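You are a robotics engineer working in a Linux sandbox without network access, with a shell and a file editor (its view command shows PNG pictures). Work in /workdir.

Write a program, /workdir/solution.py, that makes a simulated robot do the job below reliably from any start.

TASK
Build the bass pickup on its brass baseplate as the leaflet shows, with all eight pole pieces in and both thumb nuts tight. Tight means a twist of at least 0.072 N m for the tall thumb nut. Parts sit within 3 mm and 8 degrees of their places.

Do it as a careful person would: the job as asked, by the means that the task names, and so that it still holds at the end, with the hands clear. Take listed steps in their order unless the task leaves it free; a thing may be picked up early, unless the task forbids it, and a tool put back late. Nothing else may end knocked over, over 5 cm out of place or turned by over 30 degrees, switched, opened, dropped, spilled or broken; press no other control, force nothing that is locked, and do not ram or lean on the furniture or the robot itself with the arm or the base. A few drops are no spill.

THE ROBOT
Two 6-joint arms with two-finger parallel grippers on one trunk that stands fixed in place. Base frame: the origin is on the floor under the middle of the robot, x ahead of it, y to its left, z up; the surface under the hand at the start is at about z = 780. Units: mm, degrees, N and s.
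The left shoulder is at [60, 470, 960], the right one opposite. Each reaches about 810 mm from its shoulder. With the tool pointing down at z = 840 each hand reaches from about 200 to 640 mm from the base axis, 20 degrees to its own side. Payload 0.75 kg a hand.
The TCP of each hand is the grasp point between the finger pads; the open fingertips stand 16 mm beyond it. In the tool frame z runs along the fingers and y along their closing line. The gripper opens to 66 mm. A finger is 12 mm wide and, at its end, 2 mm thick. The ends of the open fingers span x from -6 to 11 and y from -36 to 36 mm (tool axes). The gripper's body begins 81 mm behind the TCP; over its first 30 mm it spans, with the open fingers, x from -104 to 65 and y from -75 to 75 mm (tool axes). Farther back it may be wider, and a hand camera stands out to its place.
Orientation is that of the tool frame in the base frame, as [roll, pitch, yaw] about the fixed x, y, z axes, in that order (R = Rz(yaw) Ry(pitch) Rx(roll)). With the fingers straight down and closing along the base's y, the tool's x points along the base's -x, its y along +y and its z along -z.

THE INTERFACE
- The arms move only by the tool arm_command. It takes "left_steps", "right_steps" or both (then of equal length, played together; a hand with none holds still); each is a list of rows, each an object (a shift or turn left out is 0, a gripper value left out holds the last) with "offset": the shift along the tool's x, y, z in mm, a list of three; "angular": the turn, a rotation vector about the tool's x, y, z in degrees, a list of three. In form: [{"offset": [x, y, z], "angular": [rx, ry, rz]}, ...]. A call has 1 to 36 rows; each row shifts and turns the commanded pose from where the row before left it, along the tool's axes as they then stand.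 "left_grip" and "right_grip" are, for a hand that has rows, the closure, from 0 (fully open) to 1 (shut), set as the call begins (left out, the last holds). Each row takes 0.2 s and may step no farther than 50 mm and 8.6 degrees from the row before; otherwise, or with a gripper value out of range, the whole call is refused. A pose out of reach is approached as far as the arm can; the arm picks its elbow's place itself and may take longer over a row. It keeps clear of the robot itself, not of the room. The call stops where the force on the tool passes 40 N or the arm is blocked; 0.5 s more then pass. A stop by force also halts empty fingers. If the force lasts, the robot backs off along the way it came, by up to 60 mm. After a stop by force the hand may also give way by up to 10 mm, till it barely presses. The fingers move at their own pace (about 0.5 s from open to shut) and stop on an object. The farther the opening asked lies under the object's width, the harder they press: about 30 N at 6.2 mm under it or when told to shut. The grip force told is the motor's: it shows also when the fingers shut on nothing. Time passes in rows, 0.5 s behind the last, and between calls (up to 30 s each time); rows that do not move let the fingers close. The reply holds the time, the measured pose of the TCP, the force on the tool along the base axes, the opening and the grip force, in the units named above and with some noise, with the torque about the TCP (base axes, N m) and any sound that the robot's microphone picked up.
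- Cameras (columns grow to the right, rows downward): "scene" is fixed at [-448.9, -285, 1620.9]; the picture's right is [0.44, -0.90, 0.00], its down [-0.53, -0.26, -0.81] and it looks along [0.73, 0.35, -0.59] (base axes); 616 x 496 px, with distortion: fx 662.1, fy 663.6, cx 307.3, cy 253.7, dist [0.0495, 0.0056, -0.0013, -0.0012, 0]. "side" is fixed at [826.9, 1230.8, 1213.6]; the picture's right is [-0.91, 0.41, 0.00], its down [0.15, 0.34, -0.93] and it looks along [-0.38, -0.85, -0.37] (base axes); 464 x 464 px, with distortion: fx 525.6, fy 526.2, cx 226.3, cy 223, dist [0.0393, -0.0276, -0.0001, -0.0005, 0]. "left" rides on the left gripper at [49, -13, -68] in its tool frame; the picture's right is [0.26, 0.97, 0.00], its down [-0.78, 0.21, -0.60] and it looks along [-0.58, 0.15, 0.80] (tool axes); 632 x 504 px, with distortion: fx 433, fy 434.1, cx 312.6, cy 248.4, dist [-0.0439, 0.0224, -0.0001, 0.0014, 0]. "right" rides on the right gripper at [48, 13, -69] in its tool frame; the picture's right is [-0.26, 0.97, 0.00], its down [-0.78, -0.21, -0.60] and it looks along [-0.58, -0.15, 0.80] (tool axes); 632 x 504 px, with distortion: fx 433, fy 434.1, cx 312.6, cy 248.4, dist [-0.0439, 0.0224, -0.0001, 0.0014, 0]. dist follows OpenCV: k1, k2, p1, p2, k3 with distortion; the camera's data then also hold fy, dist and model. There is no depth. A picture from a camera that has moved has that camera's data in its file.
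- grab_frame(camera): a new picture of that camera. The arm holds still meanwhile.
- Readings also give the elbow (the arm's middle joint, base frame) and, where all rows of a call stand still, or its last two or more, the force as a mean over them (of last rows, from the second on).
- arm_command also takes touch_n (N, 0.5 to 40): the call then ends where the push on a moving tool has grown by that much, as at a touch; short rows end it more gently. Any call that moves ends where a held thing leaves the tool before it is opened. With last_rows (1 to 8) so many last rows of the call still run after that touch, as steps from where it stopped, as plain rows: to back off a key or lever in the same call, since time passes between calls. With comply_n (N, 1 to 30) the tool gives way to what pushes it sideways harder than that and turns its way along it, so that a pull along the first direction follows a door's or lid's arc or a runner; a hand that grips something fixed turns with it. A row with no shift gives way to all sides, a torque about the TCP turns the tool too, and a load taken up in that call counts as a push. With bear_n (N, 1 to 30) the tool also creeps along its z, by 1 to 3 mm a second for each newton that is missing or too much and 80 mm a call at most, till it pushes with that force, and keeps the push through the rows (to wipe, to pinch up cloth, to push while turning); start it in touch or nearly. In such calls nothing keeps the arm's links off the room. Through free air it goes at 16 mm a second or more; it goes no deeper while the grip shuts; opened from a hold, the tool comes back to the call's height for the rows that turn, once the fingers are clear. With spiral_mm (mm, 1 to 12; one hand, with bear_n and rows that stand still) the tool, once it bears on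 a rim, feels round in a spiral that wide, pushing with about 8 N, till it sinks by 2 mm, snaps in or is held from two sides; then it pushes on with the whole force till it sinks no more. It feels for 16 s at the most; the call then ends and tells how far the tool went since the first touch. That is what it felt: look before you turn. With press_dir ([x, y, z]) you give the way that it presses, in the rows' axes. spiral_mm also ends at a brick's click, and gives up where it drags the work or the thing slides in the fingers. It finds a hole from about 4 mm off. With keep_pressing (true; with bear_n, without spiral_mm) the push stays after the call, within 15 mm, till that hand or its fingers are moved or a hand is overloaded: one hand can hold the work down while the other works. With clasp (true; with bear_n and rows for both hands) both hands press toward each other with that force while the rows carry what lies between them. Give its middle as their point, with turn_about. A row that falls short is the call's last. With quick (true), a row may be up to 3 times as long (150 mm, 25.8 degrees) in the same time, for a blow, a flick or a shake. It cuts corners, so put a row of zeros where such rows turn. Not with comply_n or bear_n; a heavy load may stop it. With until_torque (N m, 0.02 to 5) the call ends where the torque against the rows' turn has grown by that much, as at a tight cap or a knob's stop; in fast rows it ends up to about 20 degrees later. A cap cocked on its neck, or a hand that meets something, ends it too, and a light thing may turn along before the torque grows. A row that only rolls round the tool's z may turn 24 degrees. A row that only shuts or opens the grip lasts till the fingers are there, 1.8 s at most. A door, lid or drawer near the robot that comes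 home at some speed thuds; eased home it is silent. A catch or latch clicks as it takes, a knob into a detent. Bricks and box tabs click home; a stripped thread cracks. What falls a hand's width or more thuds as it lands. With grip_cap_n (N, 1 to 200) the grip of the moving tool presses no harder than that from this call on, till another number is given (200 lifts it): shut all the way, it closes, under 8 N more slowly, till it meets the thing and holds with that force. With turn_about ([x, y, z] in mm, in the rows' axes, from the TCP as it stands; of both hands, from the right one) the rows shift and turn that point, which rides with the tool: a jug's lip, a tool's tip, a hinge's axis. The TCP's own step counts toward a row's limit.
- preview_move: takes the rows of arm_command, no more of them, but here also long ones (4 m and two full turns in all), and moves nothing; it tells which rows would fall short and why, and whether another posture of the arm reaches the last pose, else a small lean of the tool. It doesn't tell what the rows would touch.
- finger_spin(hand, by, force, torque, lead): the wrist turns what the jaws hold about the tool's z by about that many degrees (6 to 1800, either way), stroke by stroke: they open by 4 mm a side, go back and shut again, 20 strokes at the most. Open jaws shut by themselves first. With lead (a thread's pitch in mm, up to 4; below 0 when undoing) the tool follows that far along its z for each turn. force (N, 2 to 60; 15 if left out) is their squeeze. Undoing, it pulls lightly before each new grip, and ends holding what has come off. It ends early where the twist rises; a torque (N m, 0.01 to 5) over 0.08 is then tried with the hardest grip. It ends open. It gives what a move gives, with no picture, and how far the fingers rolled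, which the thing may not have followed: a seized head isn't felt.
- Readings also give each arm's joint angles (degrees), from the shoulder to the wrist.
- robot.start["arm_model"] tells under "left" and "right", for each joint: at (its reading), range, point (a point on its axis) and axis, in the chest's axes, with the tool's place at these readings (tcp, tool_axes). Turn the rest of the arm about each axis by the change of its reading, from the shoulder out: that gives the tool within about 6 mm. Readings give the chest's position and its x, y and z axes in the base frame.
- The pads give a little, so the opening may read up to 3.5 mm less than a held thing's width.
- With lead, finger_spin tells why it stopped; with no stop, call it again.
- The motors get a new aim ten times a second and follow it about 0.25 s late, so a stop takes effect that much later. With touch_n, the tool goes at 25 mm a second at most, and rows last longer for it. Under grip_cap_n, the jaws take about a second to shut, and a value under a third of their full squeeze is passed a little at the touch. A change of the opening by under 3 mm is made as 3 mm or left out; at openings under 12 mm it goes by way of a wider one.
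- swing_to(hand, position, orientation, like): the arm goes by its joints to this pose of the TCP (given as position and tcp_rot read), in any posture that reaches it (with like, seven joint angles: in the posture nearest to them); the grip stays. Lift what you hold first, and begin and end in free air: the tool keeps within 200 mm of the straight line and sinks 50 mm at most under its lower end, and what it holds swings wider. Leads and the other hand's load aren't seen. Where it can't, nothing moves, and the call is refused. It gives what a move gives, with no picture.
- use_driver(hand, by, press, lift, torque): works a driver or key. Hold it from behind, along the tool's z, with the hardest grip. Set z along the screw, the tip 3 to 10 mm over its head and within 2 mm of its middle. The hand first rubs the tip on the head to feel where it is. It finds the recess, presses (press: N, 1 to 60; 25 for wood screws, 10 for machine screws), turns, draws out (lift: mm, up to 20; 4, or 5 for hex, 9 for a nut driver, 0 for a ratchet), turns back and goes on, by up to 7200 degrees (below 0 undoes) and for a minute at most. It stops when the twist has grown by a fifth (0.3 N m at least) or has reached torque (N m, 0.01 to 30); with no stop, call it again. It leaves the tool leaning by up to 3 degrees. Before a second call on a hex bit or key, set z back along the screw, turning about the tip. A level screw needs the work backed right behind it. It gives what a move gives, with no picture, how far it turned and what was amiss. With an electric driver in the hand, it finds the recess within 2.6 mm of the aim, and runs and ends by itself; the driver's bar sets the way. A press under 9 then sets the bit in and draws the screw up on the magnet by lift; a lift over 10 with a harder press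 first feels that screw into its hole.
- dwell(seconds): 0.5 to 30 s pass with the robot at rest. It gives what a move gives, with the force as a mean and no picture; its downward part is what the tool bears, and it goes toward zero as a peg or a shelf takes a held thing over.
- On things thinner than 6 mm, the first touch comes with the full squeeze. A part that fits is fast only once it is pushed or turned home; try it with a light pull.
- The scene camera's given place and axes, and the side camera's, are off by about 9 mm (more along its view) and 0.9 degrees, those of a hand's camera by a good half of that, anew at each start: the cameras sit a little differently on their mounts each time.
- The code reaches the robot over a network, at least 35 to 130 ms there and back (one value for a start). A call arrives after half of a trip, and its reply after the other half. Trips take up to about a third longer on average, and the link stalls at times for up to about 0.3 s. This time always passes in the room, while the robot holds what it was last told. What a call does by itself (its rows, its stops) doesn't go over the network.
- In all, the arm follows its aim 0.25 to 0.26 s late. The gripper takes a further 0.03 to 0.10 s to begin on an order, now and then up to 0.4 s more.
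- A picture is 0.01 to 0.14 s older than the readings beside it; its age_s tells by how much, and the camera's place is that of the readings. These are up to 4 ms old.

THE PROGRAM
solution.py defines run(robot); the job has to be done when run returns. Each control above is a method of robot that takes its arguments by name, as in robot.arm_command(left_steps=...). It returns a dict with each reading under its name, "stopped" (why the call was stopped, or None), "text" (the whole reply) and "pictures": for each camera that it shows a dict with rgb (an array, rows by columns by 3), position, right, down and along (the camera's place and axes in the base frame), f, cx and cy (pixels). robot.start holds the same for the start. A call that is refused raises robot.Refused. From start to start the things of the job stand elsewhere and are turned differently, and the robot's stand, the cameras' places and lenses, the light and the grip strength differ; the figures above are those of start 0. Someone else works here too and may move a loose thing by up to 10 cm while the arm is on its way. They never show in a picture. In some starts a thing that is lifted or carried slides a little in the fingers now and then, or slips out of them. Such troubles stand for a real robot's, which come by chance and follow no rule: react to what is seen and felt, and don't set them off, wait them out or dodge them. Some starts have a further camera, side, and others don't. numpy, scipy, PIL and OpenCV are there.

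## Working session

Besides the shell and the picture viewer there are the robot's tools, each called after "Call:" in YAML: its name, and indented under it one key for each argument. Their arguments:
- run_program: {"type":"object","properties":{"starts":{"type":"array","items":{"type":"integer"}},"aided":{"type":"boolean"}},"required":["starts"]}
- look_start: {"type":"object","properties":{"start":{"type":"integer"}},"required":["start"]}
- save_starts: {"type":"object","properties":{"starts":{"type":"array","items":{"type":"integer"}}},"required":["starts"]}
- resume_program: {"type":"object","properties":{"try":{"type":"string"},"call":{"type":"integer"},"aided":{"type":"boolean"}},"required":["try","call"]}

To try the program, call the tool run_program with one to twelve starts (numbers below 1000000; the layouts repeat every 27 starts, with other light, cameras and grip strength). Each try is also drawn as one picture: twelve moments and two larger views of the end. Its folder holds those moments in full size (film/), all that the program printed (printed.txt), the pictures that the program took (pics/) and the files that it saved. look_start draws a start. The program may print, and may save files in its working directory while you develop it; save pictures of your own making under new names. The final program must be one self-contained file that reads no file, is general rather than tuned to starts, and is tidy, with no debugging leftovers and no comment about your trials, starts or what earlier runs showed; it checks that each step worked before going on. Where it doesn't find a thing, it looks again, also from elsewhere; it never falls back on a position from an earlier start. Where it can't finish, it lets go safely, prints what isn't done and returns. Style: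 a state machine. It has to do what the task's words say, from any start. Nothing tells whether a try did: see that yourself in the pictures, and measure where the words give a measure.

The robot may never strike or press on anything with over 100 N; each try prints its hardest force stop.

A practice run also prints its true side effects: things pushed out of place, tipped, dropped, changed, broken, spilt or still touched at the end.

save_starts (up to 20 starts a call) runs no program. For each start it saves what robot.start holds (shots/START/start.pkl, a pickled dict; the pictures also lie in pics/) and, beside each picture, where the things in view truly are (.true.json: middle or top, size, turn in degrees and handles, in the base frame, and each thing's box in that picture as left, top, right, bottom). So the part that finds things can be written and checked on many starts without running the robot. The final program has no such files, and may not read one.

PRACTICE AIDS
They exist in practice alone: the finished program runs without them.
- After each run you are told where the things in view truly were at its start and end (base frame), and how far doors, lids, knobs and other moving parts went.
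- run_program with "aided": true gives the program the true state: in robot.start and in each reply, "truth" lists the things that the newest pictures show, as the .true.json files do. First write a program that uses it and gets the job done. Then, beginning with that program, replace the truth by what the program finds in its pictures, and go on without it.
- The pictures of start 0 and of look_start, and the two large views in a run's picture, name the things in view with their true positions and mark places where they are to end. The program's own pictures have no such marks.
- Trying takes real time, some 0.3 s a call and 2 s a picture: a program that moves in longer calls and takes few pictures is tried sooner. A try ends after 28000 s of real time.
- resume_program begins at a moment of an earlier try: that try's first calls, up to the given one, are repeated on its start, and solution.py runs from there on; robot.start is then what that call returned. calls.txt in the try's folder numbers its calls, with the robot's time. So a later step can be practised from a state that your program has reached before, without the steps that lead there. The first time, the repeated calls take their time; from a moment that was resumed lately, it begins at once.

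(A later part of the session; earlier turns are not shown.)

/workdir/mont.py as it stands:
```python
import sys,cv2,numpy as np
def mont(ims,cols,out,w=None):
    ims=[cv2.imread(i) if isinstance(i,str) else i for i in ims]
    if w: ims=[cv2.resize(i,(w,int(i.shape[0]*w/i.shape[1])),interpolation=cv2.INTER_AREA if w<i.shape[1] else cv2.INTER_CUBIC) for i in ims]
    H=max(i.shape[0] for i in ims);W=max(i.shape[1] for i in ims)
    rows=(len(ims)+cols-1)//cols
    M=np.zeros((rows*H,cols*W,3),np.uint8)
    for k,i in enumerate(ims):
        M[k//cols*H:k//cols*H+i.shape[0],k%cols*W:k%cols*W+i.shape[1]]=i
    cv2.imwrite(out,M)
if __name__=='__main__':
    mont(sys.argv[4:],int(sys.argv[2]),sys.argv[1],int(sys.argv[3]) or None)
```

```bash
cd /workdir && cat src/4_arm.py src/5_room.py
```

```text
# ---------------------------------------------------------------- arms

ELBOW, FOREARM, TOOL = np.array([59.55, 0.0, 300.0]), 300.0, 199.7
LOWEST, HIGHEST = np.array([-150, -95, 27, -165, 12, -170]), np.array([150, 66, 170, 165, 121, 170])
DOWN = np.diag([-1.0, 1.0, -1.0])

# What calibration finds, and how large it usually is: the joints' zeros, the place of the
# shoulder relative to the bench, the place of the camera on the hand.
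ERROR_SIZES = np.array([0.7, 0.7, 0.7, 2, 2, 2, 20, 20, 4, 0.4, 0.4, 0.7, 3.5, 3.5, 3.5, 0.8, 0.8, 0.8])
UNMODELLED = np.diag(np.repeat([0.25, 0.06], 3) ** 2)


def links(q):
    """Elbow, wrist and tool pose in the shoulder's frame."""
    upper = turn(Z, q[..., 0]) @ turn(Y, q[..., 1])
    fore = upper @ turn(Y, q[..., 2] - 90)
    hand = fore @ turn(X, q[..., 3]) @ turn(Y, q[..., 4]) @ turn(X, q[..., 5]) @ turn(Y, 90)
    elbow = upper @ ELBOW
    wrist = elbow + FOREARM * fore[..., 0]
    return elbow, wrist, pose(hand, wrist + TOOL * hand[..., 2])


def forward(q):
    return links(q)[2]


def backward(T):
    """Joint angles for tool poses in the shoulder's frame, elbow up; nan where there are none."""
    x, y, z = np.moveaxis(T[..., :3, 3] - TOOL * T[..., :3, 2], -1, 0)
    upper, bend, span = np.linalg.norm(ELBOW), np.arctan2(ELBOW[0], ELBOW[2]), np.sqrt(x * x + y * y + z * z)
    with np.errstate(invalid="ignore"):
        rise = np.arctan2(z, np.hypot(x, y)) + np.arccos((upper ** 2 + span ** 2 - FOREARM ** 2) / (2 * upper * span))
        fold = np.arccos((span ** 2 - upper ** 2 - FOREARM ** 2) / (2 * upper * FOREARM))
    waist, shoulder, elbow = np.degrees([np.arctan2(y, x), np.pi / 2 - rise - bend, fold + bend])
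    M = turn(Y, 90 - shoulder - elbow) @ turn(Z, -waist) @ T[..., :3, :3] @ turn(Y, -90)
    wrist = np.degrees([np.arctan2(M[..., 1, 0], -M[..., 2, 0]), np.arccos(np.clip(M[..., 0, 0], -1, 1)),
                        np.arctan2(M[..., 0, 1], M[..., 0, 2])])
    return np.stack([waist, shoulder, elbow, *wrist], -1)


def within_limits(q, margin=0.0):
    return ((q >= LOWEST + margin) & (q <= HIGHEST - margin)).all(-1)


def line(A, B, n):
    """n poses evenly spaced from A to B."""
    return np.array([nudge(A, part * difference(A, B)) for part in np.linspace(0, 1, n)])


def slopes(poses, x):
    """How the poses made by a function of x change with each element of x."""
    here = poses(x)
    return np.stack([difference(here, poses(x + step)) for step in 1e-3 * np.eye(len(x))], -1) * 1e3


class Arm:
    """One arm: its calibration against the bench, and moves that allow for its joints' friction."""

    def __init__(self, robot, hand, origin):
        self.robot, self.hand, self.origin = robot, hand, origin
        self.side = {"left": -1, "right": 1}[hand]
        self.signs = np.array([self.side, 1, 1, self.side, 1, self.side])
        self.shoulder = shift(60, -470 * self.side, 960)
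        along = unit(np.array([-48, -12.8 * self.side, 66.8]))
        right = unit(np.cross(along, Z))
        self.nominal_mount = pose(np.c_[right, np.cross(along, right), along], (48, 12.8 * self.side, -69.1))
        self.errors, self.covariance, self.sightings = np.zeros(18), np.diag(ERROR_SIZES ** 2), []
        self.trim, self.lag_bias, self.command_known = np.eye(4), np.zeros((2, 6)), False
        self.first_view = View(robot.start["pictures"][hand])
        self.read(robot.start)
        self.command = self.q

    def read(self, reply):
        """Takes the joint angles from a reply, refined by the tool pose that it tells."""
        def reading(name):
            return np.array(reply[f"{self.hand}_{name}"], float)

        q = reading("joint angles")[[0, 1, 3, 4, 5, 6]] * self.signs
        told = pose(Rotation.from_euler("xyz", reading("tcp_rot"), degrees=True).as_matrix(), reading("position"))
        weights = np.repeat([0.3, 0.9], 3)
        system = np.vstack([slopes(forward, q) * weights[:, None], np.eye(6)])
        miss = np.r_[difference(self.shoulder @ forward(q), told) * weights, np.zeros(6)]
        self.q = q + np.linalg.lstsq(system, miss, rcond=None)[0]
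        self.gap, self.reply = float(reading("finger_gap")), reply

    # Where the arm truly is.

    def base(self, errors=None):
        errors = self.errors if errors is None else errors
        return nudge(shift(*-self.origin) @ self.shoulder, errors[6:12])

    @property
    def mount(self):
        return nudge(self.nominal_mount, self.errors[12:])

    def tool(self, q=None):
        return self.trim @ self.base() @ forward((self.q if q is None else q) + self.errors[:6])

    def joints(self, T):
        return backward(inverse(self.trim @ self.base()) @ T) - self.errors[:6]

    def cameras(self, q, errors):
        """Poses of the camera in the bench frame or, where q is nan, on the tool."""
        tools = self.base(errors) @ forward(np.nan_to_num(q) + errors[:6])
        return np.where(np.isnan(q[..., :1, None]), np.eye(4), tools) @ nudge(self.nominal_mount, errors[12:])

    def doubt(self, q):
        """Covariance of the camera's pose."""
        J = slopes(lambda errors: self.cameras(q, errors), self.errors)
        return J @ self.covariance @ J.T + UNMODELLED

    def calibrate(self):
        q, seen, weights = map(np.array, zip(*self.sightings))
        prior = np.diag(ERROR_SIZES ** -2.0)
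        for damping in (1e-4, 0.01, 0.05):
            miss, J = difference(self.cameras(q, self.errors), seen), slopes(lambda e: self.cameras(q, e), self.errors)
            trust = 1 / (1 + damping * np.einsum("ni,nij,nj->n", miss, weights, miss))
            weighted = np.swapaxes(J, 1, 2) @ weights * trust[:, None, None]
            self.covariance = np.linalg.inv(prior + (weighted @ J).sum(0))
            self.errors = self.errors + self.covariance @ ((weighted @ miss[..., None]).sum(0)[:, 0] - prior @ self.errors)

    def locate(self, view, shape, others=()):
        """Sets a view's pose from the calibration and a fixed shape that it shows; gives the sighting, if any."""
        view.T, view.mount, doubt = self.cameras(view.q, self.errors), self.mount, self.doubt(view.q)
        margin = 1 + 2 * np.sqrt(self.covariance.diagonal()[12:15].max())
        trace = view.trace(shape, np.eye(4), others, margin=margin)
        if len(trace) < 20:
            return None
        levers = view.leverage(trace, view.eye)
        reach = 3 * np.sqrt(((levers @ doubt) * levers).sum(1).mean())
        guesses = [np.eye(4)] + (bench_guesses(view, 2 * int(min(reach, 100) / 2 + 5)) if reach > 9 and shape is BENCH else [])
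        reaches = [r for r in (16, 10, 6) if r < 1.5 * reach] + [4, 2.5, 2]
        prior = np.linalg.inv(doubt)
        fit = max((fit_pose([view], shape, T, prior, reaches, others, np.eye(4), view.eye, margin) for T in guesses),
                  key=lambda f: f.merit)
        view.share = fit.share  #dev
        if fit.share < 0.5 or fit.met < 20:
            return None
        expected, view.T = view.T, inverse(fit.T) @ view.T
        information = fit.information + 1e-3 * prior
        alone = nudge(view.T, np.linalg.solve(information, prior @ difference(expected, view.T)))
        return view.q, alone, np.linalg.inv(np.linalg.inv(information) + UNMODELLED)

    def foresee(self, q):
        """A view with the pose that the camera would have at these joint angles, the fingers open."""
        view = copy.copy(self.first_view)
        view.T, view.mount, view.fingers = self.cameras(q, self.errors), self.mount, OPEN_FINGERS
        return view

    def look(self, others=()):
        """Takes a picture, and learns from it where the arm is."""
        view = View(self.robot.grab_frame(camera=self.hand)["pictures"][self.hand])
        view.q, view.arm, view.fingers = self.q, self, finger_hulls(self.gap)
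        sighting = self.locate(view, BENCH, others)
        if sighting:
            self.sightings.append(sighting)
            self.calibrate()
        view.mount, self.trim = self.mount, view.T @ inverse(self.cameras(self.q, self.errors))
        note("view", view, sighting is not None)  #dev
        return view

    def find_fingers(self, views):
        """Learns where the camera is on the hand from pictures that all show the open fingers."""
        view = copy.copy(views[0])
        view.image = np.percentile([v.image for v in views], 70, axis=0).astype(np.float32)
        view.q, view.fingers = np.full(6, np.nan), []
        sighting = self.locate(view, finger_shape(FULL_GAP))
        if sighting:
            self.sightings.append(sighting)
            self.calibrate()
        return sighting is not None

    # Moves.

    def lag(self, q, ways):
        """How far friction leaves the joints from their commands when they move these ways (1 or -1)."""
        elbow, wrist, tool = links(q)
        load = np.hypot(*np.array([elbow, wrist, tool[:3, 3]])[:, :2].T) @ [0.008, 0.008, 0.0034]
        middle, half = np.array([0, 0.085 * load, 0, 0, 0, 0]), np.array([0.2, 0.12 * load, 0.5, 0.15, 0.25, 0.25])
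        return middle - ways * half + np.where(ways > 0, *self.lag_bias)

    def send(self, commands, gap=None, **options):
        """Plays commanded joint angles, one row each. Tells whether all were played."""
        poses = forward(np.vstack([self.command, commands]))
        steps = difference(np.eye(4), inverse(poses[:-1]) @ poses[1:])
        rows = [{"offset": step[:3].tolist(), "angular": step[3:].tolist()} for step in steps]
        if gap is not None:
            options[f"{self.hand}_grip"] = float(np.clip(1 - gap / FULL_GAP, 0, 1))
        for first in range(0, len(rows), 36):
            self.read(self.robot.arm_command(**{f"{self.hand}_steps": rows[first:first + 36]}, **options))
            if self.reply["stopped"]:
                note("stopped", self.reply["stopped"])  #dev
                self.command, self.command_known = self.q, False
                return False
        self.command = commands[-1]
        return True

    def follow(self, path, pace=40.0, free=True, **options):
        """Goes through closely spaced joint angles at about pace mm a row, easing in and out."""
        poses = forward(path)
        steps = difference(poses[:-1], poses[1:])
        lengths = np.maximum(np.linalg.norm(steps[:, :3], axis=1) / pace, np.linalg.norm(steps[:, 3:], axis=1) / min(7.8, pace / 2))
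        gone = np.r_[0, np.cumsum(lengths + 1e-6)]
        strides = np.r_[0.5, np.ones(int(np.ceil(max(gone[-1] - 1.3, 0)))), 0.55, 0.25]
        knots = np.stack([np.interp(np.cumsum(strides) / strides.sum() * gone[-1], gone, column) for column in path.T], 1)
        lag, ways, before, commands = self.q - self.command, np.zeros(6), self.q, []
        for knot in knots:
            moving = np.abs(knot - before) > 0.015
            ways, before = np.where(moving, np.sign(knot - before), ways), np.where(moving, knot, before)
            wanted = np.where(ways != 0, self.lag(knot, ways), lag)
            if not commands:
                commands.append(self.q - 0.8 * wanted - 0.2 * lag)
            commands.append(knot - wanted)
        done = self.send(self.in_short_rows(commands), **options)
        if done and free:
            surprise = np.clip(self.q - self.command - self.lag(self.q, ways), -0.6, 0.6) * (1.0 if pace < 20 else 0.0)
            self.lag_bias += 0.7 * surprise * [ways > 0, ways < 0]
        note("move", self, path[-1], ways, pace)  #dev
        return done

    def in_short_rows(self, commands):
        rows = [self.command]
        for command in commands:
            step = difference(forward(rows[-1]), forward(command))
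            parts = int(max(np.linalg.norm(step[:3]) / 48, np.linalg.norm(step[3:]) / 8.4)) + 1
            rows.extend(np.linspace(rows[-1], command, parts + 1)[1:])
        return np.array(rows[1:])

    def straight(self, T, pace=12.0, **options):
        path = self.joints(line(self.tool(), T, 12))
        if not within_limits(path, -3).all():
            raise Setback(f"the {self.hand} arm cannot reach along its way")
        return self.follow(path, pace, **options)

    def settle(self, T, tolerance, point=(TIP_X, 0, TIP_Z), tries=6):
        """Brings a point of the tool to where it is at pose T; the last bit with the lighter joints."""
        handle = shift(*point)
        for _ in range(tries):
            miss = difference(self.tool() @ handle, T @ handle)
            if np.linalg.norm(miss[:3] * [1, 1, 0.4]) < tolerance and np.linalg.norm(miss[3:]) < 1.2:
                return True
            if np.linalg.norm(miss[:3] * [1, 1, 0.5]) > 2.5 or np.linalg.norm(miss[3:]) > 1.2:
                self.straight(T, 4.0)
                continue
            weights = np.array([1, 1, 0.4, 0.03, 0.03, 0.5])
            levers = slopes(lambda q: self.tool(q) @ handle, self.q) * weights[:, None]
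            chosen = [3, 4, 5] if abs(miss[2]) < tolerance else [2, 3, 4, 5]
            step = np.zeros(6)
            step[chosen] = np.linalg.lstsq(levers[:, chosen], miss * weights, rcond=None)[0]
            self.follow(np.array([self.q, self.q + step]), 4.0)
        return False

    def grip(self, gap, **options):
        return self.send(self.command[None], gap, **options)

    def resume_command(self):
        """Makes the commanded pose known, which it is not at the start or after a stop."""
        T = self.shoulder @ forward(self.q)
        self.command, self.command_known = self.q, True
        self.read(self.robot.swing_to(hand=self.hand, position=T[:3, 3].tolist(),
                                      orientation=Rotation.from_matrix(T[:3, :3]).as_euler("xyz", degrees=True).tolist(),
                                      like=np.insert(self.q * self.signs, 2, 0).tolist()))

# ---------------------------------------------------------------- keeping clear

def box(x0, x1, y0, y1, z0, z1):
    return Hull([(x, y, z) for x in (x0, x1) for y in (y0, y1) for z in (z0, z1)])


# The furniture round the bench: table, flight case, guitar, leaflet, valves, plug.
FURNITURE = Shape(1.0)
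FURNITURE.hulls = [
    box(-180, 700, -900, 900, 700, TABLE_Z), box(126, 700, -158, 900, 700, 884), box(165, 700, -75, 900, 700, 938),
    Hull([(x, y, z) for x, z in ((-140, 700), (-140, 790), (20, 1055), (70, 1055), (70, 700)) for y in (299, 540)]),
    box(105, 180, -400, -335, 700, 872), box(128, 200, -255, -210, 700, 797)]
ZONE = (-168.0, 124.0, -304.0, 298.0)
SAFE = 12.0


def skin(corners, pitch):
    """Points over the faces of a solid with eight corners, listed like those of a box."""
    c = np.reshape(corners, (2, 2, 2, 3)).astype(float)
    ticks = [np.linspace(0, 1, 2 + int(np.linalg.norm(np.diff(c, axis=k), axis=-1).max() / pitch)) for k in range(3)]
    points = np.einsum("ia,jb,kc,abcd->ijkd", *[np.c_[1 - t, t] for t in ticks], c)
    outer = np.ones(points.shape[:3], bool)
    outer[1:-1, 1:-1, 1:-1] = False
    return points[outer]


def balls(points, radius):
    return np.c_[points, np.full(len(points), float(radius))]


def finger_balls():
    """One finger as balls (centre and radius), closer together near its tip."""
    tip, root = FINGER[:4], FINGER[4:]
    return np.vstack([balls(skin([tip + a * (root - tip), tip + b * (root - tip)], pitch), radius)
                      for a, b, pitch, radius in ((0, 0.1, 2.2, 0.3), (0.14, 0.3, 3.5, 0.5), (0.4, 1, 10, 3))] +
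                     [balls(skin(KNUCKLE, 20), 4)])


FINGER_BALLS = finger_balls()
BODY_BALLS = np.vstack([balls(skin(box(*extent).corners, 20), 5) for extent in (
    (-35, 35, -75, 75, -120, -81), (-109, -35, -23, 23, -135, -96), (35, 62, -24, 24, -111, -56), (-35, 35, -35, 35, -200, -120))])


def hand_balls(gap):
    finger = FINGER_BALLS + [0, gap / 2, 0, 0]
    return np.vstack([finger, finger * [1, -1, 1, 1], BODY_BALLS])


def moved(T, cloud):
    return np.concatenate([carry(T, cloud[:, :3]), np.broadcast_to(cloud[:, 3:], T.shape[:-2] + (len(cloud), 1))], -1).reshape(-1, 4)


class Room:
    """The solids that a hand has to keep clear of."""

    def __init__(self, hulls):
        self.hulls = hulls
        self.low, self.high = np.array([h.low for h in hulls]), np.array([h.high for h in hulls])

    def clearance(self, cloud, enough=SAFE):
        """The smallest distance between the balls and the solids, up to enough."""
        low, high = cloud[:, :3] - cloud[:, 3:], cloud[:, :3] + cloud[:, 3:]
        for k in np.flatnonzero(((self.low < high.max(0) + enough) & (self.high > low.min(0) - enough)).all(1)):
            near = cloud[low[:, 2] < self.high[k, 2] + enough]
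            near = near[(np.abs(near[:, :2] - (self.low[k, :2] + self.high[k, :2]) / 2) - near[:, 3:]
                         < (self.high[k, :2] - self.low[k, :2]) / 2 + enough).all(1)]
            if len(near):
                enough = min(enough, (self.hulls[k].distance(near[:, :3]) - near[:, 3]).min())
        return enough

    def arm_clearance(self, arm, q, cloud, enough=SAFE):
        """The same for a forearm and for balls that ride on its tool, at one or more postures."""
        elbow, wrist, _ = links(np.atleast_2d(q) + arm.errors[:6])
        forearm = carry(arm.base(), np.linspace(elbow, wrist, 8).reshape(-1, 3))
        return self.clearance(np.vstack([moved(arm.tool(q), cloud), balls(forearm, 48)]), enough)

    def route(self, arm, goal, cloud):
        """Joint angles from where the arm is to the goal, raised as far as it takes to keep clear."""
        ends = np.array([arm.q, goal])
        needed = min(self.arm_clearance(arm, ends, cloud, 2 * SAFE) - 3, 2 * SAFE - 3)
        count = 6 + int(np.abs(goal - arm.q).max() / 4)
        for rise in (0, 2, 4, 7, 11, 16, 22, 30):
            raised = np.maximum(ends - [0, rise, 0, 0, 0, 0], LOWEST)
            path = np.vstack([np.linspace(ends[0], raised[0], 2 + rise // 3)[:-1], np.linspace(*raised, count),
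                              np.linspace(raised[1], ends[1], 2 + rise // 3)[1:]])
            if self.arm_clearance(arm, path, cloud, needed) >= needed:
                return path
        raise Setback(f"the {arm.hand} arm has no free way")


def grid(region, pitch):
    x0, x1, y0, y1 = region
    x, y = np.meshgrid(*[np.linspace(a, b, 1 + int(round((b - a) / pitch))) for a, b in ((x0, x1), (y0, y1))])
    return np.c_[x.ravel(), y.ravel()]


def around(point, reach):
    """The part of the work zone near a point."""
    return (max(ZONE[0], point[0] - reach), min(ZONE[1], point[0] + reach),
            max(ZONE[2], point[1] - reach), min(ZONE[3], point[1] + reach))


def viewpoints(arms, room, region, distance, rng):
    """A few postures of the arms from which each spot of the region is seen twice.

    An arm that is not calibrated yet also gets postures that tell its errors apart.
    """
    size = max(region[1] - region[0], region[3] - region[2])
    spots = at_height(grid(region, np.clip(size / 8, 2, 20)), 800)
    cloud, options = hand_balls(FULL_GAP), []
    for arm in arms:
        n = 3000
        R = turn(Z, rng.uniform(-180, 180, n)) @ DOWN @ turn(X, rng.uniform(-15, 15, n)) @ turn(Y, rng.uniform(-5, 35, n))
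        aim = arm.mount[:3, 3] + np.outer(distance * rng.uniform(0.8, 1.15, n), arm.mount[:3, :3] @ unit(Z - 0.15 * Y))
        postures = arm.joints(pose(R, spots[rng.integers(len(spots), size=n)] - (R @ aim[..., None])[..., 0]))
        for q in postures[within_limits(postures, 6)][:160]:
            if room.arm_clearance(arm, q, cloud, 25) >= 25:
                view = arm.foresee(q)
                sharp = np.clip(2.6 - 1.4 * np.linalg.norm(spots - view.eye, axis=1) / distance, 0, 1)
                steep = np.clip((58 - angle(view.eye - spots, Z)) / 15, 0, 1)
                J = slopes(lambda errors: arm.cameras(q, errors), arm.errors) / np.repeat([1.0, 0.2], 3)[:, None]
                options.append((arm, q, view.sees(spots, [(FURNITURE, np.eye(4))], 3) * sharp * steep, J.T @ J))
    needs, known, chosen = np.full(len(spots), 2.0), {arm: np.linalg.inv(arm.covariance) for arm in arms}, []

    def gain(option):
        arm, _, seen, information = option
        learned = np.linalg.slogdet(known[arm] + information)[1] - np.linalg.slogdet(known[arm])[1]
        return (np.minimum(needs, seen) * needs).mean() + 0.02 * max(learned - 4, 0)

    while options and len(chosen) < 16:
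        best = max(range(len(options)), key=lambda k: gain(options[k]))
        if gain(options[best]) < 0.012:
            break
        arm, q, seen, information = options.pop(best)
        needs, known[arm] = np.maximum(needs - seen, 0), known[arm] + information
        chosen.append((arm, q))
    return chosen
```

```bash
cd /workdir && cat src/8_job.py dev/dbg.py dev/load.py build.sh dev/truth.py dev/x1.py tab.py
```

```text
# ---------------------------------------------------------------- the job

class Job:
    def __init__(self, robot):
        self.robot, self.rng = robot, np.random.default_rng(1)
        origin, _ = find_bench([View(robot.start["pictures"][name]) for name in ("scene", "left", "right")])
        self.arms = [Arm(robot, hand, origin) for hand in ("left", "right")]
        self.platform = box(-700, 195 - origin[0], -900, 900, 700, 840)
        self.active, self.parts = None, []

    def room(self):
        return Room(FURNITURE.hulls + BENCH.hulls + [self.platform])

    def travel(self, arm, q):
        if self.active not in (arm, None):
            self.park(self.active)
        self.active = arm
        if not arm.command_known:
            arm.resume_command()
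        if not arm.follow(self.room().route(arm, q, hand_balls(arm.gap))):
            raise Setback(f"the {arm.hand} arm was stopped on its way")

    def park(self, arm):
        self.active = None
        q = backward(pose(DOWN, (210, 0, 150)))
        self.travel(arm, np.r_[q[:5], arm.q[5]])
        self.active = None

    def tour(self, region, distance):
        """Pictures of a region from several sides."""
        stops, views = viewpoints(self.arms, self.room(), region, distance, self.rng), []
        for arm in sorted(self.arms, key=lambda a: a is not self.active):
            left = [q for who, q in stops if who is arm]
            while left:
                if arm.sightings:
                    k = np.argmin([np.abs(q - arm.q).max() for q in left])
                else:
                    k = np.argmax([len(arm.foresee(q).trace(BENCH, np.eye(4))) for q in left])
                self.travel(arm, left.pop(k))
                views.append(arm.look([(FURNITURE, np.eye(4))]))
        return views

    def survey(self):
        for arm in self.arms:
            arm.resume_command()
            arm.straight(shift(z=max(1110 - arm.tool()[2, 3], 1)) @ arm.tool(), 40)
        self.park(self.arms[1])
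        views = self.tour(ZONE, 270)
        for arm in self.arms:
            print(arm.hand, arm.find_fingers([v for v in views if v.arm is arm]), arm.errors.round(2), np.sqrt(arm.covariance.diagonal()).round(2))
        for view in views:
            view.arm.locate(view, BENCH, [(FURNITURE, np.eye(4))])
        return views

# ---- dev overlay
import pickle, time, traceback
np.set_printoptions(suppress=True, linewidth=220, precision=2)
LOG, CALLS, T0 = [], [0], time.time()
class Counted:
    def __init__(self, robot): self._r, self.start, self.Refused = robot, robot.start, robot.Refused
    def __getattr__(self, name):
        def call(**kw):
            r = getattr(self._r, name)(**kw); CALLS[0] += 1
            if r.get("truth"): LOG.append(("truth", CALLS[0], r["truth"]))
            return r
        return call
def slim(view):
    return dict(call=view.call, hand=view.arm.hand, T=view.T, mount=view.mount, q=view.q, gap=view.gap, focal=view.focal, centre=view.centre, lens=view.lens)
def note(what, *a):
    if what == "view":
        v = a[0]; v.call, v.gap = CALLS[0], v.arm.gap
        LOG.append(("view", CALLS[0], slim(v)))
        if VERBOSE: print(f"[{CALLS[0]}] view {v.arm.hand} ok={a[1]} share={getattr(v,'share',-1):.2f} trim={difference(v.arm.cameras(v.q, v.arm.errors), v.T)}")
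    elif what == "move":
        arm, q, ways, pace = a
        LOG.append(("move", CALLS[0], arm.hand, q, arm.q, arm.command, ways, pace, arm.reply["time_s"], arm.tool(), arm.gap))
        if VERBOSE > 1: print(f"[{CALLS[0]}] t={arm.reply['time_s']:.0f} pace {pace} dq {arm.q-q} ways {ways} miss {difference(arm.tool(q), arm.tool())[:3]}")
    elif what == "keep":
        LOG.append((a[0], CALLS[0]) + a[1:])
    else:
        print(f"[{CALLS[0]}]", what, *a)
VERBOSE = 0
def run(robot):
    try:
        experiment(Counted(robot))
    except Exception:
        print(traceback.format_exc()[-1500:])
    pickle.dump(LOG, open("log.pkl", "wb"))
    print("calls", CALLS[0], "cpu %.0f" % time.process_time(), "wall %.0f" % (time.time() - T0))
import sys,pickle,json,time,glob,os
sys.path[:0]=['/workdir','/workdir/dev']
for f in sorted(glob.glob('/workdir/src/*.py')): exec(compile(open(f).read(),f,'exec'))
from mont import mont
from truth import things
np.set_printoptions(suppress=True,linewidth=220,precision=2)
def note(*a): pass
def getlog(run): return pickle.load(open(f'/workdir/runs/{run}/log.pkl','rb'))
def getview(run,d):
    f=glob.glob(f"/workdir/runs/{run}/pics/{d['call']:03d}_{d['hand']}.png")[0]
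    v=View(dict(rgb=cv2.imread(f)[...,::-1],f=d['focal'][0],fy=d['focal'][1],cx=d['centre'][0],cy=d['centre'][1],dist=d['lens'],right=d['T'][:3,0],down=d['T'][:3,1],along=d['T'][:3,2],position=d['T'][:3,3]))
    v.mount,v.fingers,v.q,v.gap,v.call=d['mount'],finger_hulls(d['gap']),d['q'],d['gap'],d['call']; return v
def draw(v,items,scale=1,crop=None,exact=True):
    im=cv2.resize(np.ascontiguousarray(v.rgb[...,::-1]),None,fx=scale,fy=scale,interpolation=cv2.INTER_CUBIC)
    for k,(s,T) in enumerate(items):
        for u in v.trace(s,T,exact=exact).pixels: cv2.circle(im,tuple(((u+.5)*scale-.5).round().astype(int)),0 if scale<2 else 1,(0,0,255) if s is BENCH else (0,255,0),-1)
    if crop is not None:
        c=((v.project(np.array(crop[0],float))+.5)*scale).astype(int)+2000; r=int(crop[1]*scale); im=cv2.copyMakeBorder(im,2000,2000,2000,2000,0)[c[1]-r:c[1]+r,c[0]-r:c[0]+r]
    return im
#!/bin/bash
# build.sh final | build.sh dev/experiment.py
cd /workdir
if [ "$1" = final ]; then cat src/*.py | grep -v '#dev$' > solution.py; else cat src/*.py dev/dbg.py "$@" > solution.py; fi
python -m py_compile solution.py && wc -l solution.py
import json,glob,numpy as np
def things(s):
    th={}
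    for f in glob.glob(f'/workdir/shots/{s}/pics/*.true.json'):
        for t in json.load(open(f))['things']: th[(t['name'],tuple(t['centre']))]=t
    th=[th[k] for k in sorted(th)]
    m=np.array([t['centre'] for t in th if t['name']=='bar magnet']); O=np.array([m[:,0].min()+100,m[0,1]-185,0])
    return O,th
VERBOSE = 1
def experiment(robot):
    job = Job(robot); views = job.survey()
    note("keep", "survey", [slim(v) for v in views])
    arm = min(job.arms, key=lambda a: np.linalg.norm(a.base()[:2, 3]))
    az = np.degrees(np.arctan2(*(-arm.base()[1::-1, 3])))
    out = []
    for k in range(6):
        T = pose(turn(Z, az) @ turn(Y, -12) @ turn(Z, 50 * (k - 3)) @ DOWN, (job.rng.uniform(-20, 20), job.rng.uniform(-30, 30), 850))
        job.travel(arm, arm.joints(shift(z=45) @ T))
        if k < 2: arm.look()
        arm.straight(shift(z=10) @ T); n = CALLS[0]; e0 = difference(shift(z=10) @ T, arm.tool())[:3]
        ok = arm.settle(shift(z=10) @ T, 0.2); e1 = difference(shift(z=10) @ T, arm.tool())[:3]; n = CALLS[0] - n
        arm.straight(T, 4); e2 = difference(T, arm.tool())[:3]
        print(e0, ok, n, e1, e2)
        arm.straight(shift(z=45) @ T)
    print(arm.lag_bias, arm.reply["time_s"])
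import json,glob,pickle,sys
import numpy as np
for s in map(int,sys.argv[1:]):
    d=pickle.load(open(f'shots/{s}/start.pkl','rb'))
    th={}
    for f in glob.glob(f'shots/{s}/pics/*.true.json'):
        for t in json.load(open(f))['things']:
            th[(t['name'],tuple(t['centre']))]=t
    print('== start',s,list(d['pictures']),'L',d['left_position'],'R',d['right_position'],'scene',d['pictures']['scene']['position'], d['chest position'])
    for k in sorted(th):
        t=th[k]; print('  ',t['name'],t['centre'],t['size'],t['yaw'],t['tilt'],t['foot_top_z'],{a:b for a,b in t.items() if a not in('name','centre','size','yaw','tilt','foot_top_z','box')} or '')
```

View /workdir/start0/pics/000_scene.png

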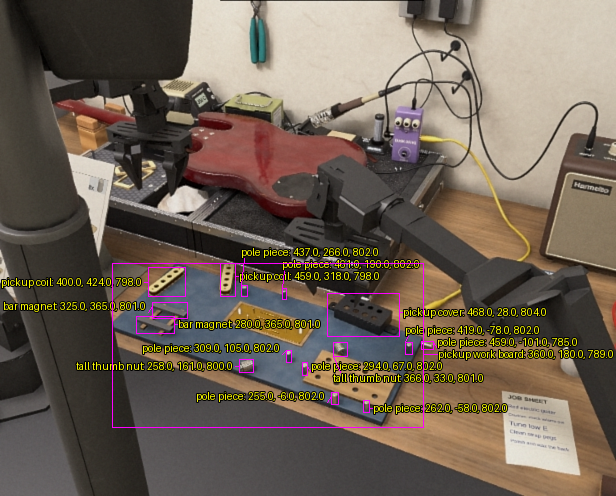

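```bash
cd /workdir && python tab.py 0 1 5 19 | cut -c1-200 && ls runs runs/006_start1/pics runs/004_start0/pics v
```

```text
== start 0 ['scene', 'right', 'left', 'side'] L [384.5, 402.7, 1034.2] R [288.1, 4.5, 997.0] scene [-448.9 -285.  1620.9] [0.1, 0.0, 959.9]
   bar magnet [280.0, 365.0, 801.0] [74.0, 12.0, 7.0] -90.0 0 [798.0, 805.0] 
   bar magnet [325.0, 365.0, 801.0] [74.0, 12.0, 7.0] -90.0 0 [798.0, 805.0] 
   pickup coil [400.0, 424.0, 798.0] [92.0, 22.0, 13.0] 173.0 0 [792.0, 805.0] 
   pickup coil [459.0, 318.0, 798.0] [92.0, 22.0, 13.0] -156.0 0 [792.0, 805.0] 
   pickup cover [468.0, 28.0, 804.0] [146.0, 52.0, 24.0] 83.0 0 [792.0, 815.0] 
   pickup work board [360.0, 180.0, 789.0] [540.0, 220.0, 18.0] -90.0 0 [780.0, 798.0] 
   pole piece [255.0, -6.0, 802.0] [10.0, 10.0, 20.0] 87.0 0 [792.0, 812.0] 
   pole piece [262.0, -58.0, 802.0] [10.0, 10.0, 20.0] -105.0 0 [792.0, 812.0] 
   pole piece [294.0, 67.0, 802.0] [10.0, 10.0, 20.0] -164.0 0 [792.0, 812.0] 
   pole piece [309.0, 105.0, 802.0] [10.0, 10.0, 20.0] -19.0 0 [792.0, 812.0] 
   pole piece [419.0, -78.0, 802.0] [10.0, 10.0, 20.0] 19.0 0 [792.0, 812.0] 
   pole piece [437.0, 266.0, 802.0] [10.0, 10.0, 20.0] 0.0 0 [792.0, 812.0] 
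   pole piece [459.0, -101.0, 785.0] [10.0, 10.0, 20.0] 2.0 90 [779.0, 790.0] 
   pole piece [461.0, 190.0, 802.0] [10.0, 10.0, 20.0] 8.0 0 [792.0, 812.0] 
   tall thumb nut [258.0, 161.0, 800.0] [18.0, 18.0, 22.0] -127.0 90 [789.0, 812.0] 
   tall thumb nut [366.0, 33.0, 801.0] [18.0, 18.0, 22.0] 138.0 90 [791.0, 811.0] 
== start 1 ['scene', 'right', 'left', 'side'] L [378.2, 174.0, 998.7] R [268.1, -105.2, 1072.1] scene [ 507.3 -736.9 1246.4] [-0.1, 0.2, 960.1]
   bar magnet [280.0, 215.0, 801.0] [74.0, 12.0, 7.0] -90.0 0 [798.0, 805.0] 
   bar magnet [325.0, 215.0, 801.0] [74.0, 12.0, 7.0] -90.0 0 [798.0, 805.0] 
   cover screw [602.0, 92.0, 928.0] [6.0, 6.0, 13.0] -90.0 0 [922.0, 935.0] 
   pickup coil [300.0, 100.0, 798.0] [92.0, 22.0, 13.0] -116.0 0 [792.0, 805.0] 
   pickup coil [491.0, 182.0, 791.0] [92.0, 22.0, 13.0] -86.0 90 [780.0, 802.0] 
   pickup cover [448.0, -242.0, 800.0] [146.0, 52.0, 24.0] -123.0 12 [778.0, 821.0] 
   pole piece [244.0, 32.0, 790.0] [10.0, 10.0, 20.0] 18.0 0 [780.0, 800.0] 
   pole piece [295.0, -50.0, 802.0] [10.0, 10.0, 20.0] 110.0 0 [792.0, 812.0] 
   pole piece [314.0, -238.0, 802.0] [10.0, 10.0, 20.0] -179.0 0 [792.0, 812.0] 
   pole piece [373.0, -79.0, 802.0] [10.0, 10.0, 20.0] 137.0 0 [792.0, 812.0] 
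   pole piece [450.0, -120.0, 802.0] [10.0, 10.0, 20.0] 161.0 0 [792.0, 812.0] 
   pole piece [455.0, -27.0, 802.0] [10.0, 10.0, 20.0] -30.0 0 [792.0, 812.0] 
   pole piece [460.0, -79.0, 802.0] [10.0, 10.0, 20.0] -160.0 0 [792.0, 812.0] 
   pole piece [489.0, -126.0, 785.0] [10.0, 10.0, 20.0] 94.0 90 [778.0, 791.0] 
   tall thumb nut [361.0, 139.0, 801.0] [18.0, 18.0, 22.0] 6.0 90 [792.0, 810.0] 
   tall thumb nut [463.0, 29.0, 801.0] [18.0, 18.0, 22.0] -5.0 90 [792.0, 810.0] 
== start 5 ['scene', 'right', 'left', 'side'] L [324.1, 264.6, 1128.6] R [352.9, -8.1, 996.5] scene [ 296.2 -639.2 1115.7] [-0.1, 0.1, 960.3]
   bar magnet [280.0, 315.0, 801.0] [74.0, 12.0, 7.0] -90.0 0 [798.0, 805.0] 
   bar magnet [325.0, 315.0, 801.0] [74.0, 12.0, 7.0] -90.0 0 [798.0, 805.0] 
   pickup baseplate [380.0, 130.0, 800.0] [150.0, 54.0, 17.0] -90.0 0 [792.0, 809.0] 
   pickup coil [449.0, 362.0, 798.0] [92.0, 22.0, 13.0] -164.0 0 [792.0, 805.0] 
   pickup coil [453.0, 289.0, 798.0] [92.0, 22.0, 13.0] 28.0 0 [792.0, 805.0] 
   pickup cover [420.0, -55.0, 804.0] [146.0, 52.0, 24.0] -90.0 0 [792.0, 815.0] 
   pole piece [238.0, -86.0, 790.0] [10.0, 10.0, 20.0] -133.0 0 [780.0, 800.0] 
   pole piece [317.0, 171.0, 802.0] [10.0, 10.0, 20.0] 10.0 0 [792.0, 812.0] 
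   pole piece [368.0, -23.0, 802.0] [10.0, 10.0, 20.0] -151.0 0 [792.0, 812.0] 
   pole piece [433.0, 86.0, 802.0] [10.0, 10.0, 20.0] -81.0 0 [792.0, 812.0] 
   pole piece [438.0, 190.0, 802.0] [10.0, 10.0, 20.0] 140.0 0 [792.0, 812.0] 
   pole piece [449.0, 156.0, 802.0] [10.0, 10.0, 20.0] 77.0 0 [792.0, 812.0] 
   pole piece [469.0, -133.0, 802.0] [10.0, 10.0, 20.0] 66.0 0 [792.0, 812.0] 
   pole piece [479.0, 86.0, 790.0] [10.0, 10.0, 20.0] 20.0 0 [780.0, 800.0] 
   tall thumb nut [236.0, -31.0, 791.0] [18.0, 18.0, 22.0] 129.0 180 [780.0, 802.0] 
   tall thumb nut [287.0, 206.0, 801.0] [18.0, 18.0, 22.0] 97.0 90 [792.0, 810.0] 
== start 19 ['scene', 'right', 'left', 'side'] L [328.1, 131.0, 1047.3] R [336.3, -106.4, 1026.1] scene [ 608.4 -600.8 1472.7] [0.1, -0.0, 959.8]
   bar magnet [280.0, 215.0, 801.0] [74.0, 12.0, 7.0] -90.0 0 [798.0, 805.0] 
   bar magnet [325.0, 215.0, 801.0] [74.0, 12.0, 7.0] -90.0 0 [798.0, 805.0] 
   pickup baseplate [380.0, 30.0, 800.0] [150.0, 54.0, 17.0] -90.0 0 [792.0, 809.0] 
   pickup coil [380.0, 215.0, 798.0] [92.0, 22.0, 13.0] -90.0 0 [792.0, 805.0] 
   pickup coil [474.0, 226.0, 797.0] [92.0, 22.0, 13.0] 122.0 19 [780.0, 815.0] 
   pickup cover [455.0, -150.0, 804.0] [146.0, 52.0, 24.0] 57.0 0 [792.0, 815.0] 
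   pole piece [240.0, -236.0, 785.0] [10.0, 10.0, 20.0] 90.0 90 [779.0, 790.0] 
   pole piece [245.0, -18.0, 790.0] [10.0, 10.0, 20.0] 49.0 0 [780.0, 800.0] 
   pole piece [282.0, 91.0, 802.0] [10.0, 10.0, 20.0] 175.0 0 [792.0, 812.0] 
   pole piece [334.0, 86.0, 802.0] [10.0, 10.0, 20.0] -122.0 0 [792.0, 812.0] 
   pole piece [372.0, -190.0, 802.0] [10.0, 10.0, 20.0] -22.0 0 [792.0, 812.0] 
   pole piece [448.0, -35.0, 802.0] [10.0, 10.0, 20.0] -102.0 0 [792.0, 812.0] 
   pole piece [450.0, -260.0, 785.0] [10.0, 10.0, 20.0] -173.0 90 [779.0, 790.0] 
   pole piece [482.0, -10.0, 785.0] [10.0, 10.0, 20.0] 94.0 90 [779.0, 790.0] 
   tall thumb nut [223.0, -149.0, 788.0] [18.0, 18.0, 22.0] 154.0 90 [777.0, 800.0] 
   tall thumb nut [255.0, 81.0, 800.0] [18.0, 18.0, 22.0] 21.0 90 [789.0, 812.0] 
runs:
002_start1
004_start0
005_start0
005_start10
005_start3
005_start9
006_start0
006_start1
006_start10
006_start14
006_start17
006_start18
006_start19
006_start20
006_start3
006_start4
006_start5
006_start9
007_start19
007_start3
008_start19

runs/004_start0/pics:
000_left.json
000_left.png
000_right.json
000_right.png
000_scene.json
000_scene.png
000_side.json
000_side.png
003_left.json
003_left.png
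006_left.json
006_left.png
008_left.json
008_left.png
010_left.json
010_left.png
013_left.json
013_left.png
015_left.json
015_left.png
018_left.json
018_left.png
020_left.json
020_left.png
022_left.json
022_left.png
025_left.json
025_left.png
030_right.json
030_right.png
032_right.json
032_right.png
034_right.json
034_right.png

runs/006_start1/pics:
000_left.json
000_left.png
000_right.json
000_right.png
000_scene.json
000_scene.png
000_side.json
000_side.png
009_left.json
009_left.png
011_left.json
011_left.png
014_left.json
014_left.png
016_left.json
016_left.png
019_left.json
019_left.png
021_left.json
021_left.png
027_right.json
027_right.png
029_right.json
029_right.png
032_right.json
032_right.png
034_right.json
034_right.png
037_right.json
037_right.png
039_right.json
039_right.png
042_right.json
042_right.png
047_left.json
047_left.png
061_left.json
061_left.png

v:
a.png
b.png
m1.png
```

```bash
cd /workdir && python mont.py v/a.png 3 632 runs/006_start19/pics/0{09,11,14,16,19,21}_*.png; ls runs/006_start19/pics/*.png; python mont.py v/b.png 3 632 runs/004_start0/pics/0{10,13,15,18,20,22}_left.png
```

```text
runs/006_start19/pics/000_left.png
runs/006_start19/pics/000_right.png
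runs/006_start19/pics/000_scene.png
runs/006_start19/pics/000_side.png
runs/006_start19/pics/009_left.png
runs/006_start19/pics/012_left.png
runs/006_start19/pics/014_left.png
runs/006_start19/pics/017_left.png
runs/006_start19/pics/019_left.png
runs/006_start19/pics/022_left.png
runs/006_start19/pics/026_right.png
runs/006_start19/pics/029_right.png
runs/006_start19/pics/031_right.png
runs/006_start19/pics/034_right.png
runs/006_start19/pics/036_right.png
runs/006_start19/pics/039_right.png
runs/006_start19/pics/045_left.png
runs/006_start19/pics/059_left.png[ WARN:0@0.014] global loadsave.cpp:275 findDecoder imread_('runs/006_start19/pics/011_*.png'): can't open/read file: check file path/integrity
[ WARN:0@0.022] global loadsave.cpp:275 findDecoder imread_('runs/006_start19/pics/016_*.png'): can't open/read file: check file path/integrity
[ WARN:0@0.030] global loadsave.cpp:275 findDecoder imread_('runs/006_start19/pics/021_*.png'): can't open/read file: check file path/integrity
Traceback (most recent call last):
  File "/workdir/mont.py", line 12, in <module>
    mont(sys.argv[4:],int(sys.argv[2]),sys.argv[1],int(sys.argv[3]) or None)
    ~~~~^^^^^^^^^^^^^^^^^^^^^^^^^^^^^^^^^^^^^^^^^^^^^^^^^^^^^^^^^^^^^^^^^^^^
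  File "/workdir/mont.py", line 4, in mont
    if w: ims=[cv2.resize(i,(w,int(i.shape[0]*w/i.shape[1])),interpolation=cv2.INTER_AREA if w<i.shape[1] else cv2.INTER_CUBIC) for i in ims]
                                   ^^^^^^^
AttributeError: 'NoneType' object has no attribute 'shape'
```

```bash
cd /workdir && python mont.py v/a.png 3 632 runs/006_start19/pics/0{09,14,19,26,31,36}_*.png
```

```text
(no output)
```

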